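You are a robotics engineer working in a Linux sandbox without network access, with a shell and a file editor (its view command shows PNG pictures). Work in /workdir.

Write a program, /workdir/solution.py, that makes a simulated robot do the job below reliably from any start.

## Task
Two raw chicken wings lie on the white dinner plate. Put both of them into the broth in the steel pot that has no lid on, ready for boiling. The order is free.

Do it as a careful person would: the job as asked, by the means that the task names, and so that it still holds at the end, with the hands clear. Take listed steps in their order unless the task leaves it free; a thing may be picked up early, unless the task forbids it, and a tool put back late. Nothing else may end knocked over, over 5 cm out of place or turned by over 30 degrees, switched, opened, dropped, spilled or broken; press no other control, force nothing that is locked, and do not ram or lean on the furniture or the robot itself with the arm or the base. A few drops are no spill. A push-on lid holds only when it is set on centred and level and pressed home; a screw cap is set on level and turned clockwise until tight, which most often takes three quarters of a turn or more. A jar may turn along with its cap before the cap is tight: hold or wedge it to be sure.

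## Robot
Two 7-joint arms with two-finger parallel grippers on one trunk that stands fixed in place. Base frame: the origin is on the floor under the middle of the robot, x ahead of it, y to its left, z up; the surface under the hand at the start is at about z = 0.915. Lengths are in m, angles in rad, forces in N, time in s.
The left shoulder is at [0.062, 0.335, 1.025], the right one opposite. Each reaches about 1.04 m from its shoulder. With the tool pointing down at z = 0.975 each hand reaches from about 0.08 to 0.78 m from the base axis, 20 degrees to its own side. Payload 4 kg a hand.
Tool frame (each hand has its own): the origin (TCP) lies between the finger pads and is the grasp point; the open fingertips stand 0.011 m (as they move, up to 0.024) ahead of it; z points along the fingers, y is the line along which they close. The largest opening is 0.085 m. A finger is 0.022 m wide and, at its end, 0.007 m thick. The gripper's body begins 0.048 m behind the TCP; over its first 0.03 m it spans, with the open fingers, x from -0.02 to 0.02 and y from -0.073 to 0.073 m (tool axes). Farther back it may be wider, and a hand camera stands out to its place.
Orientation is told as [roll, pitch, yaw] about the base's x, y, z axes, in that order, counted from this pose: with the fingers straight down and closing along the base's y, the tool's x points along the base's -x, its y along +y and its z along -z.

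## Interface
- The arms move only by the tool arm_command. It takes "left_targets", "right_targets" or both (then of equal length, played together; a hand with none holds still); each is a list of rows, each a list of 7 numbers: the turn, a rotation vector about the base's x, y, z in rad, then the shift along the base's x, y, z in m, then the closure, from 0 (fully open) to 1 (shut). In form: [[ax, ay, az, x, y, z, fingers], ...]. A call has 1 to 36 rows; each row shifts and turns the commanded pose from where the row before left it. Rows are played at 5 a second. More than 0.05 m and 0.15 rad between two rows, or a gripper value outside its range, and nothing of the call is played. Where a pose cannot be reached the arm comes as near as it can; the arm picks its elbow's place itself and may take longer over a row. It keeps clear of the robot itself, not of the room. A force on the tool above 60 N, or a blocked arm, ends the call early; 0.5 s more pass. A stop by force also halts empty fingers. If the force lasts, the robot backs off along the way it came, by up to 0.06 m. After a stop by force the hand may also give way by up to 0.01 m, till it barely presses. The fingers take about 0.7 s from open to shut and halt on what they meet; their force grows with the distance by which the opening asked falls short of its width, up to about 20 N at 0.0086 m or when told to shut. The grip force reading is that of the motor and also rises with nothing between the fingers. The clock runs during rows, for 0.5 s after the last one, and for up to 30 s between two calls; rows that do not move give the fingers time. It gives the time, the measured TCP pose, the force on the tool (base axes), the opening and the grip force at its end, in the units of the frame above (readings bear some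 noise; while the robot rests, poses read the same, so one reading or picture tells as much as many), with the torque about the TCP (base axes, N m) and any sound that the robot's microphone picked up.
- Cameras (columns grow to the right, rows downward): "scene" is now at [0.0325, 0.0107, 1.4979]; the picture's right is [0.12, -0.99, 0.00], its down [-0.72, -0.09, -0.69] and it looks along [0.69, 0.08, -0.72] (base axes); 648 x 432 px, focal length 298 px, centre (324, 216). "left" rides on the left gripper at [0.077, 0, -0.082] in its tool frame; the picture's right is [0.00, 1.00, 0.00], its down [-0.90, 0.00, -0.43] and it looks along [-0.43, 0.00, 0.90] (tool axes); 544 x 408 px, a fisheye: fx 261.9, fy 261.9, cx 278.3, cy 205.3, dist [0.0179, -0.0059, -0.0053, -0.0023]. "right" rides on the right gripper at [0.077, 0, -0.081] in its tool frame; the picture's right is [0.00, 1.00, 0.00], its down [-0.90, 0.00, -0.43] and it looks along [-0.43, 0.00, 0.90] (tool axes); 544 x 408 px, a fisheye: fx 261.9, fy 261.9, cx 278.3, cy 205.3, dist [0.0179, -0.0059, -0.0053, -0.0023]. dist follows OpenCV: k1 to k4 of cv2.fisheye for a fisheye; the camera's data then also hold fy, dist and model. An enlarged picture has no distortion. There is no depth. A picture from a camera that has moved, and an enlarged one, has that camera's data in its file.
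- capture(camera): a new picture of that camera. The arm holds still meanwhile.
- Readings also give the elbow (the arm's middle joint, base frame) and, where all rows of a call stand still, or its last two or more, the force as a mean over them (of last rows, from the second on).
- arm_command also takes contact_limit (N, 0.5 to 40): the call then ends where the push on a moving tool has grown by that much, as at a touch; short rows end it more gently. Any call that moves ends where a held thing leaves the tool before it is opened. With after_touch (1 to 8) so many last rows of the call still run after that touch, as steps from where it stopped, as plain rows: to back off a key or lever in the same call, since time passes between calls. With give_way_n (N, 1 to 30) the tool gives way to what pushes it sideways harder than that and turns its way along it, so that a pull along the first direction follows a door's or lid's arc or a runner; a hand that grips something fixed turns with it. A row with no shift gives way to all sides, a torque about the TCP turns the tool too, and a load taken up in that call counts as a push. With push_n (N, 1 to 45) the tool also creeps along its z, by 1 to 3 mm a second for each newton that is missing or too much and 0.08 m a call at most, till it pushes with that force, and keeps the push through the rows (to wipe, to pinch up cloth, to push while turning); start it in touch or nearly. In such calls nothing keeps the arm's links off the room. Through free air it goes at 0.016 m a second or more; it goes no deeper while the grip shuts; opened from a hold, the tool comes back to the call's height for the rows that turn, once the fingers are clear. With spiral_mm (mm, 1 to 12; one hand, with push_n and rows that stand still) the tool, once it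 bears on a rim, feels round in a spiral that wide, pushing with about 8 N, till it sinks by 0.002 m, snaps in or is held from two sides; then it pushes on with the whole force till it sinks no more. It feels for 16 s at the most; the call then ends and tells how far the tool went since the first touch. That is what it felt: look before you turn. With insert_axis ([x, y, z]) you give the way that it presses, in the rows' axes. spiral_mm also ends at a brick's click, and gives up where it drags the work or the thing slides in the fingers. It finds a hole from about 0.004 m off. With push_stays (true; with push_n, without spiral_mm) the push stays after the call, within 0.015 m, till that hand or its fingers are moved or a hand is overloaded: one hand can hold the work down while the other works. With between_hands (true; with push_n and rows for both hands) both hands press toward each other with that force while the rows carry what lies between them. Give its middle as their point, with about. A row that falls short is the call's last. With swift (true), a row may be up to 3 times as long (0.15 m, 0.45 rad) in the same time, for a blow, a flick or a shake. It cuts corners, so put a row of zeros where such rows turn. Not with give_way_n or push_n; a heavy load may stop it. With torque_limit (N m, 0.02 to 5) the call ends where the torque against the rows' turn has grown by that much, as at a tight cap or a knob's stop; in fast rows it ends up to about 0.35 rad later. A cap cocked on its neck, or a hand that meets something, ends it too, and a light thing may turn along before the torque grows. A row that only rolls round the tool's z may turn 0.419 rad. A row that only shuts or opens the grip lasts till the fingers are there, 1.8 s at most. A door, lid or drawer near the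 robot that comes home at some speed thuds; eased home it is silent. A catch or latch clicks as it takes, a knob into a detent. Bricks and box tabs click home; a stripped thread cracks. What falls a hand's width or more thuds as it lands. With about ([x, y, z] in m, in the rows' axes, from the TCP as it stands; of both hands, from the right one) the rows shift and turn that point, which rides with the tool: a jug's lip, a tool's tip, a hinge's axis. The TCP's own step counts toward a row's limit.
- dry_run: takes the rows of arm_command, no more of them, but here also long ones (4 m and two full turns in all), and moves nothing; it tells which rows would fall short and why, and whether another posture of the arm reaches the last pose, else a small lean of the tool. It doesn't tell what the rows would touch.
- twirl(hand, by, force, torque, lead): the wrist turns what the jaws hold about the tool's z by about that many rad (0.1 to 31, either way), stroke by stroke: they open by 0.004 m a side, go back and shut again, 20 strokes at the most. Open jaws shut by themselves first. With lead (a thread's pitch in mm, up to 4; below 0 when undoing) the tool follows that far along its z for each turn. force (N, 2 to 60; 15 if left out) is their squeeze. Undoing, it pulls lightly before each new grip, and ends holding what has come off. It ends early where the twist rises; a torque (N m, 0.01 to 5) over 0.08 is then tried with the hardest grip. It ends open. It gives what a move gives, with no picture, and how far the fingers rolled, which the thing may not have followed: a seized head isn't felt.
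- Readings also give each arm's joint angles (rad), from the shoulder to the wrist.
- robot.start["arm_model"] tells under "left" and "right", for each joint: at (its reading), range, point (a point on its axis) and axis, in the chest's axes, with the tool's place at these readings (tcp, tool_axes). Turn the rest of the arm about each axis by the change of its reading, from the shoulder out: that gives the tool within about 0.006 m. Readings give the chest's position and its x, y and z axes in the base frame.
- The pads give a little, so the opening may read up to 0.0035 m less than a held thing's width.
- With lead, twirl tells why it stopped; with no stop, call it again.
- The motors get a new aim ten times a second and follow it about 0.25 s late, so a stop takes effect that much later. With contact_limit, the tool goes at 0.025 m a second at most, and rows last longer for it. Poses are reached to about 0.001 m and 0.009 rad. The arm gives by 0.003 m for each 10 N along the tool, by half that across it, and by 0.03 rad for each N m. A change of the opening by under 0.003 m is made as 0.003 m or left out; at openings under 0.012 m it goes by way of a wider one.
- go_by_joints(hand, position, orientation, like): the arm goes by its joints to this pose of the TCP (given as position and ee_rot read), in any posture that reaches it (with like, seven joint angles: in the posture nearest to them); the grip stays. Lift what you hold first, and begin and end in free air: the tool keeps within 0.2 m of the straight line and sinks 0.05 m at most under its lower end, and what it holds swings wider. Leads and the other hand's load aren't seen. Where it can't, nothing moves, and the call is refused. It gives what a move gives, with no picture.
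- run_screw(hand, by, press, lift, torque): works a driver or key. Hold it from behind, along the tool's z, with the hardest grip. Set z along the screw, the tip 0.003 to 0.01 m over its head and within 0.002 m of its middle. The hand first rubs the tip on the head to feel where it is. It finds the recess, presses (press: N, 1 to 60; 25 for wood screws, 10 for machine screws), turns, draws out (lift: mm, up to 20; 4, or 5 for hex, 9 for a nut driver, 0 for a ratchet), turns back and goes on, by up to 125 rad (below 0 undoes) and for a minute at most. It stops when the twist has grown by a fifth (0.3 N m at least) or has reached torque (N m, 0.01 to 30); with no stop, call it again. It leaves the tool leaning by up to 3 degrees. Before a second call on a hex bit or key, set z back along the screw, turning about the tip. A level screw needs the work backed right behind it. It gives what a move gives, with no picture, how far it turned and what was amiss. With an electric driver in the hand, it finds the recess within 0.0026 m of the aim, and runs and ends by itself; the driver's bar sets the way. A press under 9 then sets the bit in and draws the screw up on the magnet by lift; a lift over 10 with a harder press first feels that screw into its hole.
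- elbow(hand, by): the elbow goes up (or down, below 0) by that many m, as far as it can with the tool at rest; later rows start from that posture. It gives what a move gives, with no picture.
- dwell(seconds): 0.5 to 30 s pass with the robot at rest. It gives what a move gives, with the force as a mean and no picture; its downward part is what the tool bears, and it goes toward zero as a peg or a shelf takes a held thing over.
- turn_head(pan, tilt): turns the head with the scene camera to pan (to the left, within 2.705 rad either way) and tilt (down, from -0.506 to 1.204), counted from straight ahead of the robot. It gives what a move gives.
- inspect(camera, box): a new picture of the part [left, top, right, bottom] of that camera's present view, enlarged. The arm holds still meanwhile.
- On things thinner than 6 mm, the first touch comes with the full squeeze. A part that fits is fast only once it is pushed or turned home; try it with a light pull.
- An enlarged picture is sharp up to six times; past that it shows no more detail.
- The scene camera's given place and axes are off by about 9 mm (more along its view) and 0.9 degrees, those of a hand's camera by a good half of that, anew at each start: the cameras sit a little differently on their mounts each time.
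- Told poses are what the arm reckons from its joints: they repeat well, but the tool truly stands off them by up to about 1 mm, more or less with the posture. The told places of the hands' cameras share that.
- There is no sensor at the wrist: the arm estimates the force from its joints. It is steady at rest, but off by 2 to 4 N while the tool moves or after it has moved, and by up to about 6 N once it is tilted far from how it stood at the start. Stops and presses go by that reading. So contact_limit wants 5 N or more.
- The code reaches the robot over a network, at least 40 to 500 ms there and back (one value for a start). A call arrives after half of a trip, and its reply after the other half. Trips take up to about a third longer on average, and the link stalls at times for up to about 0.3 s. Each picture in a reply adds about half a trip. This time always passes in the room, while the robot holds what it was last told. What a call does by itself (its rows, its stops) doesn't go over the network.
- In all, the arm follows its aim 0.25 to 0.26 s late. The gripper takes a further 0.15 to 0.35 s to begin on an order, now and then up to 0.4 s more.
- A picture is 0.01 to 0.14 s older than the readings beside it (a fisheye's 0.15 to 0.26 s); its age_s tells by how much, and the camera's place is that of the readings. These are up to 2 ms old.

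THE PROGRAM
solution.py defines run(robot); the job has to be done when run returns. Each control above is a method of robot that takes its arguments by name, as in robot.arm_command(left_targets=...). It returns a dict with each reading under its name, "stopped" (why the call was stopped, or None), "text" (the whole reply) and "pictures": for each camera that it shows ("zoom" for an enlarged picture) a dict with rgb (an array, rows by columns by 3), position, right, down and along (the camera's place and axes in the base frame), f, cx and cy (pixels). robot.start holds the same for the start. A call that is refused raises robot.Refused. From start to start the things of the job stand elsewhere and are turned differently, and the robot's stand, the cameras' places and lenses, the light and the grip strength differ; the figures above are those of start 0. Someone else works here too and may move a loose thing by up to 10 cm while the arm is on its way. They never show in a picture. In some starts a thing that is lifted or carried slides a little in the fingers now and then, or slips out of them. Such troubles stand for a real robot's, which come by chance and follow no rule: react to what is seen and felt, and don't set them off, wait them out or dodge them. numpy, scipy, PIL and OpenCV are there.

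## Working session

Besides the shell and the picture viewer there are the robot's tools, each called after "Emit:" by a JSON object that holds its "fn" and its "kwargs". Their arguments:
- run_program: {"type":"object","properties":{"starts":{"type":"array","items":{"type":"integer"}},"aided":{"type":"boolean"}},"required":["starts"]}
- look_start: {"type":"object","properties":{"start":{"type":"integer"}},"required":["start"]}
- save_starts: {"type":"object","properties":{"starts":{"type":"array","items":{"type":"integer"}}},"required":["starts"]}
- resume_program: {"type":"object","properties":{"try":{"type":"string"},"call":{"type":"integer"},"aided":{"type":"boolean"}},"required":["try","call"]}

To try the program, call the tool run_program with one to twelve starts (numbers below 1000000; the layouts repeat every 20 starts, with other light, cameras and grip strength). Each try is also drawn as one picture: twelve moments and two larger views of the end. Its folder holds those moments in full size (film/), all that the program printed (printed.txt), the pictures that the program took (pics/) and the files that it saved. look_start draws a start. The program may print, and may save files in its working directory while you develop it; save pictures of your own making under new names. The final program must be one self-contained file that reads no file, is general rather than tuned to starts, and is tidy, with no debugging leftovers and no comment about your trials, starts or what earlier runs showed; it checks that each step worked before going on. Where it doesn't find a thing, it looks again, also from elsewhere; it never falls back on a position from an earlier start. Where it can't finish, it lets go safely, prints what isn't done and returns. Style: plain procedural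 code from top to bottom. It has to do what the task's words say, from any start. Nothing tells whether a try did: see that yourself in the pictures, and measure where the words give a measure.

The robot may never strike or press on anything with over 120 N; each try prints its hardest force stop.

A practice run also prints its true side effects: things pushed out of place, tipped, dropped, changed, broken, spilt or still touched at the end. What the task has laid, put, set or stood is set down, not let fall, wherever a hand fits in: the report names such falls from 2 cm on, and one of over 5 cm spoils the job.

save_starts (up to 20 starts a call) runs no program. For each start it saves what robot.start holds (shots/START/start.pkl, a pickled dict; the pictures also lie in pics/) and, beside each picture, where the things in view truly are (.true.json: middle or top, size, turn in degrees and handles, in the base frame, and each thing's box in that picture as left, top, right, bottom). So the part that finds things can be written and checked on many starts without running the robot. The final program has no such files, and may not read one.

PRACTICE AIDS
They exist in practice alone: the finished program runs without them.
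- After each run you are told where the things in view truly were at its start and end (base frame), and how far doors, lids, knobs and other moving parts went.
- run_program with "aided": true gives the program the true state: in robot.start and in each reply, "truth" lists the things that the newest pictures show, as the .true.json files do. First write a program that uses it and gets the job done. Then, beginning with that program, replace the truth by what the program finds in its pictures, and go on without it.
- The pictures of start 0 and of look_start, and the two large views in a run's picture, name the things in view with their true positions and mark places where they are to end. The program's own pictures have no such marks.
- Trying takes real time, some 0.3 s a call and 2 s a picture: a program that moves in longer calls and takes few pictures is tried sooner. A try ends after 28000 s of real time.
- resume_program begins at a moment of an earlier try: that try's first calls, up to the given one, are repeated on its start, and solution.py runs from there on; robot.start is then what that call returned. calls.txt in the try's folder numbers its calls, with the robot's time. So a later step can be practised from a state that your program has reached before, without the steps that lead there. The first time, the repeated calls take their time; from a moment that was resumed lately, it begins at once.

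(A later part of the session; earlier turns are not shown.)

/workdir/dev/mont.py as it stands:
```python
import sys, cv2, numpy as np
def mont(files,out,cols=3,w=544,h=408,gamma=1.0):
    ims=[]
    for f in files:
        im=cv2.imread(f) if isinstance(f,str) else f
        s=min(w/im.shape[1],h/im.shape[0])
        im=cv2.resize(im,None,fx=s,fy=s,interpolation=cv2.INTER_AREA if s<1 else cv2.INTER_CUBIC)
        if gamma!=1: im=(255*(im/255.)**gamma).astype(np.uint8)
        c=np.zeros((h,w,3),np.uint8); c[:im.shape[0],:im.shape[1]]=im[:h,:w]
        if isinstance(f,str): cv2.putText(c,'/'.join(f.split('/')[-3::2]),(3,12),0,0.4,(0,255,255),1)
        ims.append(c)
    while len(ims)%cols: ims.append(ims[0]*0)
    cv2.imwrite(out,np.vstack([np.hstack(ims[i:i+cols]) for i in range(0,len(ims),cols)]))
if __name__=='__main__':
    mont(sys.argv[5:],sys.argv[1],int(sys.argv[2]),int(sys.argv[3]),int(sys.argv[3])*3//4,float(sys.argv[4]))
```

```bash
cd /workdir; cut -c1-170 runs/007_start20/trace.txt; python3 dev/mont.py pics/a.png 6 300 0.8 $(ls runs/007_start20/pics/*.png | grep -v 000_)
```

```text
   plate ring 0.65 [0.379 0.009] [175. 143. 110.]
   pot ring 0.57 [0.706 0.171] 0.2
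18.9 move [ 3.510e-01  3.700e-02  1.150e+00  2.349e+00 -2.000e-03  2.000e-03] [-1.0, -0.5, 0.5] 0.085 0.0853 0.1  
   plate ring 0.82 [ 0.363 -0.019] [227. 178. 131.]
20.9 move [ 0.396 -0.057  1.05   2.288 -0.    -0.007] [-1.0, 0.2, 2.6] 0.085 0.0853 0.2  
   camera [ 2.  -0.5 -6.5  0. ] 0.27
25.7 move [ 0.672  0.18   1.2    2.899  0.359 -0.089] [-0.5, -0.6, 2.2] 0.085 0.0853 0.0  
   pot ring 0.56 [0.682 0.132] 0.14
27.1 move [ 0.649  0.142  1.2    2.838  0.334 -0.102] [-0.6, 0.9, 2.3] 0.085 0.0853 0.1  
   pot ring 0.5 [0.684 0.13 ] 0.14
   in pot []
30.1 move [0.336 0.011 1.15  2.279 0.005 0.005] [-0.8, 0.6, 0.6] 0.085 0.0853 0.2  
   plate ring 0.96 [ 0.361 -0.021] [216. 168. 125.]
   blob [ 0.312 -0.023] 47 0.087 [-0.12, 0.22, 0.19]
   blob [ 0.415 -0.02 ] 45 0.11 [-0.11, 0.2, 0.17]
   grasp 8.74 [3.270e-01 1.000e-03 9.470e-01 1.571e+00 0.000e+00 0.000e+00] 0.044 0.056
32.6 move [ 0.313  0.018  1.07   1.571 -0.007  0.002] [-1.6, -0.4, 3.0] 0.085 0.0853 0.0  
   plate ring 0.76 [ 0.361 -0.023] [229. 179. 134.]
   blob [0.172 0.059] 33 0.101 [-0.74, 0.12, 0.14]
   blob [ 0.312 -0.024] 46 0.088 [-0.03, 0.23, 0.19]
   blob [ 0.414 -0.021] 44 0.111 [-0.01, 0.2, 0.17]
   grasp 9.04 [ 0.326 -0.002  0.947  1.571  0.     0.   ] 0.043 0.0555
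34.4 move [ 0.326 -0.003  1.047  1.572  0.    -0.004] [-1.4, 1.1, 0.5] 0.0555 0.0551 0.1  
35.5 move [ 0.326 -0.002  1.012  1.574 -0.002 -0.004] [-1.8, 0.7, 1.1] 0.0555 0.0551 0.1  
   blob [ 0.312 -0.024] 46 0.089 [-0.1, 0.23, 0.2]
   blob [ 0.413 -0.021] 44 0.113 [-0.11, 0.2, 0.16]
39.3 move [ 0.326 -0.002  0.946  1.573 -0.     0.005] [-0.9, 0.3, 3.7] 0.0555 0.0551 0.1  
40.6 fingers [ 0.326 -0.002  0.946  1.574 -0.     0.003] [-0.8, 0.2, 4.5] 0.0344 0.0356 2.4  
41.7 fingers [ 0.326 -0.002  0.947  1.574 -0.     0.003] [-0.9, 0.1, 5.0] 0.0276 0.0308 10.0  
43.2 move [ 0.326 -0.002  0.976  1.574 -0.     0.005] [-1.6, -0.6, -0.6] 0.0276 0.0305 9.1  
44.6 move [ 0.326 -0.003  1.048  1.564  0.002  0.002] [-1.3, -0.7, 0.3] 0.0276 0.0305 8.0  
48.9 move [ 0.651  0.142  1.2    2.836  0.336 -0.106] [1.0, -0.3, -0.4] 0.0276 0.0305 8.8  
   pot ring 0.49 [0.68 0.13] 0.1
   set down [-0.016 -0.024] 0.35 -0.17 gap 0.002 hand 0.017 wall 0.028
51.4 move [ 0.664  0.106  1.14   3.177  0.227 -0.259] [-0.5, -0.4, 0.5] 0.0276 0.0305 8.5  
   pot ring 0.41 [0.682 0.132] 0.09
58.0 move [ 0.665  0.106  0.999  3.178  0.092 -0.206] [-1.4, -1.5, 1.4] 0.0276 0.0305 7.9  
61.3 move [ 0.664  0.107  0.948  3.179  0.085 -0.205] [-0.8, -0.2, 1.8] 0.0276 0.0305 8.5 stopped in row 12 (left hand): the force on the tool changed by as much as was a
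62.8 fingers [ 0.664  0.107  0.948  3.179  0.085 -0.205] [-0.7, 0.0, 0.9] 0.0555 0.0556 0.1  
67.1 move [ 0.665  0.107  1.18   3.18   0.277 -0.273] [0.8, 0.3, 1.2] 0.0555 0.0556 0.0  
68.6 move [ 0.647  0.141  1.2    2.834  0.339 -0.108] [-0.4, -0.3, 0.7] 0.085 0.0853 0.0  
   pot ring 0.47 [0.682 0.132] 0.16
   in pot [(array([0.686, 0.095]), 35)]
71.8 move [3.350e-01 7.000e-03 1.150e+00 2.279e+00 1.000e-03 3.000e-03] [-1.8, 0.8, 1.7] 0.085 0.0853 0.1  
   plate ring 0.95 [ 0.363 -0.021] [241. 189. 141.]
   blob [ 0.416 -0.02 ] 45 0.111 [-0.1, 0.2, 0.16]
   grasp 10.73 [ 0.416 -0.02   0.953  1.658  0.     0.   ] 0.056 0.072
74.1 move [ 4.120e-01  2.100e-02  1.070e+00  1.649e+00 -5.000e-03  1.000e-03] [-1.3, 0.1, 2.3] 0.085 0.0853 0.1  
   plate ring 0.76 [ 0.361 -0.023] [236. 184. 136.]
   blob [ 0.415 -0.02 ] 45 0.112 [-0.14, 0.2, 0.17]
   blob [ 0.591 -0.108] 49 0.102 [-0.07, 0.24, 0.03]
   grasp 10.72 [ 0.417 -0.015  0.956  1.92   0.     0.   ] 0.057 0.073
75.8 move [ 0.417 -0.015  1.056  1.923 -0.002  0.005] [-0.7, -1.2, 2.4] 0.073 0.0732 0.1  
76.9 move [ 0.417 -0.015  1.021  1.923  0.009 -0.004] [-0.1, -0.1, 0.8] 0.073 0.0732 0.1  
   blob [ 0.415 -0.019] 48 0.116 [-0.21, 0.2, 0.17]
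   blob [ 0.59  -0.096] 33 0.068 [-0.07, 0.2, 0.03]
80.8 move [ 4.180e-01 -1.500e-02  9.560e-01  1.922e+00 -1.000e-03 -4.000e-03] [0.0, 0.8, 1.7] 0.073 0.0732 0.0  
82.2 fingers [ 4.170e-01 -1.600e-02  9.580e-01  1.922e+00 -1.000e-03  3.000e-03] [-1.1, 0.0, 3.2] 0.0456 0.0464 2.5  
83.5 fingers [ 4.170e-01 -1.600e-02  9.580e-01  1.922e+00 -1.000e-03  3.000e-03] [-1.4, 0.3, 4.4] 0.0389 0.0413 8.3  
84.6 fingers [ 0.417 -0.016  0.958  1.92  -0.003  0.002] [-1.3, 0.4, 4.6] 0.0358 0.0397 9.3  
86.1 move [ 4.180e-01 -1.500e-02  9.860e-01  1.922e+00 -1.000e-03  3.000e-03] [-1.3, 0.1, 0.2] 0.0358 0.0359 0.1 stopped in row 4 (left hand): the held thing left the too
87.6 fingers [ 4.180e-01 -1.500e-02  9.860e-01  1.922e+00 -1.000e-03  3.000e-03] [-1.3, 0.0, 0.2] 0.073 0.0732 0.1  
89.1 move [ 4.160e-01 -1.500e-02  1.056e+00  1.920e+00 -1.000e-03  3.000e-03] [-1.3, -0.3, 2.3] 0.073 0.0732 0.1  
90.7 move [ 0.336  0.007  1.15   2.276  0.    -0.004] [0.3, -1.6, 2.4] 0.085 0.0853 0.1  
   plate ring 0.95 [ 0.363 -0.021] [235. 183. 137.]
   blob [ 0.414 -0.011] 44 0.11 [-0.11, 0.2, 0.17]
   grasp 10.9 [ 0.414 -0.007  0.954  1.92   0.     0.   ] 0.054 0.07
92.7 move [ 4.010e-01  2.600e-02  1.069e+00  1.918e+00 -1.000e-03  2.000e-03] [-0.7, -0.6, 2.1] 0.085 0.0853 0.1  
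   plate ring 0.77 [ 0.361 -0.021] [225. 175. 130.]
   blob [ 0.413 -0.011] 45 0.11 [-0.17, 0.2, 0.18]
   grasp 10.7 [ 0.414 -0.006  0.954  2.007  0.     0.   ] 0.056 0.072
94.7 move [ 4.140e-01 -6.000e-03  1.055e+00  2.007e+00  2.000e-03 -4.000e-03] [-1.9, -0.9, 3.2] 0.072 0.0721 0.0  
95.8 move [ 0.413 -0.006  1.019  2.007  0.     0.   ] [-3.5, -0.4, 1.9] 0.072 0.0721 0.1  
   blob [ 0.412 -0.01 ] 46 0.115 [-0.21, 0.21, 0.18]
   blob [ 0.59  -0.082] 19 0.051 [-0.06, 0.18, 0.03]
99.5 move [ 0.413 -0.006  0.954  2.007  0.     0.   ] [-2.9, -0.4, 0.9] 0.072 0.0721 0.1  
100.9 fingers [ 0.413 -0.006  0.955  2.007  0.     0.   ] [-3.2, -0.7, 2.0] 0.0448 0.0459 2.9  
102.0 fingers [ 4.130e-01 -6.000e-03  9.560e-01  2.007e+00 -2.000e-03 -1.000e-03] [-3.6, -0.5, 2.5] 0.0384 0.0413 8.6  
103.5 move [ 0.413 -0.006  0.985  2.007  0.     0.   ] [-3.1, -0.8, 1.0] 0.0384 0.0405 6.3  
104.6 move [ 4.140e-01 -6.000e-03  1.016e+00  2.007e+00  1.000e-03 -2.000e-03] [-1.4, 1.3, 0.3] 0.0384 0.0381 0.1 stopped in row 2 (left hand): the held thing left the to
106.1 fingers [ 0.414 -0.006  1.016  2.007  0.     0.   ] [-1.8, 1.0, 0.4] 0.072 0.0721 0.0  
107.1 move [ 4.140e-01 -6.000e-03  1.054e+00  2.007e+00  1.000e-03 -2.000e-03] [-2.0, -0.6, 1.4] 0.072 0.0721 0.1  
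108.6 move [3.350e-01 9.000e-03 1.149e+00 2.278e+00 2.000e-03 1.000e-03] [-1.5, 1.0, 2.1] 0.085 0.0853 0.1  
   plate ring 0.95 [ 0.361 -0.021] [233. 182. 136.]
   blob [ 0.409 -0.01 ] 44 0.11 [-0.12, 0.2, 0.17]
   grasp 10.49 [ 0.406 -0.     0.953  2.094  0.     0.   ] 0.056 0.072
110.3 move [ 0.39   0.026  1.071  2.101 -0.006  0.   ] [-1.7, -0.8, 1.0] 0.085 0.0853 0.1  
   plate ring 0.81 [ 0.361 -0.021] [212. 165. 122.]
   blob [ 0.409 -0.01 ] 45 0.11 [-0.22, 0.21, 0.17]
   grasp 10.39 [ 0.406 -0.     0.953  2.094  0.     0.   ] 0.057 0.073
111.8 move [ 4.060e-01 -1.000e-03  1.052e+00  2.093e+00  3.000e-03  2.000e-03] [-1.4, -0.2, 2.0] 0.073 0.0732 0.0  
112.9 move [0.407 0.    1.019 2.093 0.004 0.   ] [-1.8, 0.4, 1.7] 0.073 0.0732 0.0  
   blob [ 0.407 -0.009] 46 0.114 [-0.17, 0.21, 0.18]
116.8 move [ 4.060e-01 -0.000e+00  9.530e-01  2.093e+00 -5.000e-03 -1.000e-03] [-1.2, -0.3, 1.2] 0.073 0.0732 0.1  
118.2 fingers [ 4.060e-01 -0.000e+00  9.530e-01  2.093e+00 -5.000e-03 -1.000e-03] [-1.4, -0.3, 1.9] 0.0456 0.0473 3.5  
119.5 fingers [ 4.060e-01 -0.000e+00  9.540e-01  2.093e+00 -5.000e-03 -1.000e-03] [-1.4, -0.2, 2.3] 0.0398 0.0424 8.0  
120.8 fingers [ 4.060e-01 -1.000e-03  9.530e-01  2.093e+00 -5.000e-03 -1.000e-03] [-1.4, -0.4, 3.2] 0.0367 0.04 10.7  
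122.3 move [ 4.060e-01 -0.000e+00  9.830e-01  2.093e+00 -5.000e-03 -1.000e-03] [0.2, -0.3, -0.9] 0.0367 0.0392 9.1  
123.8 move [ 4.060e-01 -0.000e+00  1.053e+00  2.093e+00 -5.000e-03 -1.000e-03] [-2.2, -0.2, 0.6] 0.0367 0.0392 9.1  
127.6 move [ 0.649  0.144  1.199  2.837  0.338 -0.102] [0.1, 0.7, 1.3] 0.0367 0.0392 8.6  
   pot ring 0.48 [0.679 0.13 ] 0.09
   set down [0.012 0.028] -0.35 0.17 gap 0.002 hand 0.015 wall 0.036
130.0 move [0.691 0.159 1.14  2.48  0.335 0.071] [-0.3, 0.4, 1.2] 0.0367 0.0392 8.9  
   pot ring 0.46 [0.682 0.13 ] 0.08
136.6 move [0.691 0.159 1.    2.476 0.191 0.114] [-1.9, -0.4, 0.7] 0.0367 0.0392 8.2  
139.7 move [0.691 0.158 0.953 2.485 0.193 0.115] [0.3, 0.3, 4.1] 0.0367 0.0397 9.5 stopped in row 12 (left hand): the force on the tool changed by as much as was asked; t
141.1 fingers [0.691 0.158 0.952 2.485 0.192 0.117] [0.1, 0.5, 2.3] 0.073 0.0737 0.1  
145.4 move [0.69  0.159 1.18  2.481 0.404 0.055] [-0.2, 1.3, 2.9] 0.073 0.0737 0.0  
146.9 move [ 0.646  0.141  1.2    2.833  0.336 -0.105] [-0.3, 0.1, 1.4] 0.085 0.0853 0.1  
   pot ring 0.47 [0.68 0.13] 0.19
   in pot [(array([0.681, 0.091]), 36), (array([0.704, 0.156]), 40)]
150.1 move [ 3.800e-01  3.300e-01  1.200e+00  3.137e+00  2.000e-03 -1.000e-02] [-1.2, -1.0, 0.4] 0.085 0.0853 0.2  
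Both wings lie in the broth.
```

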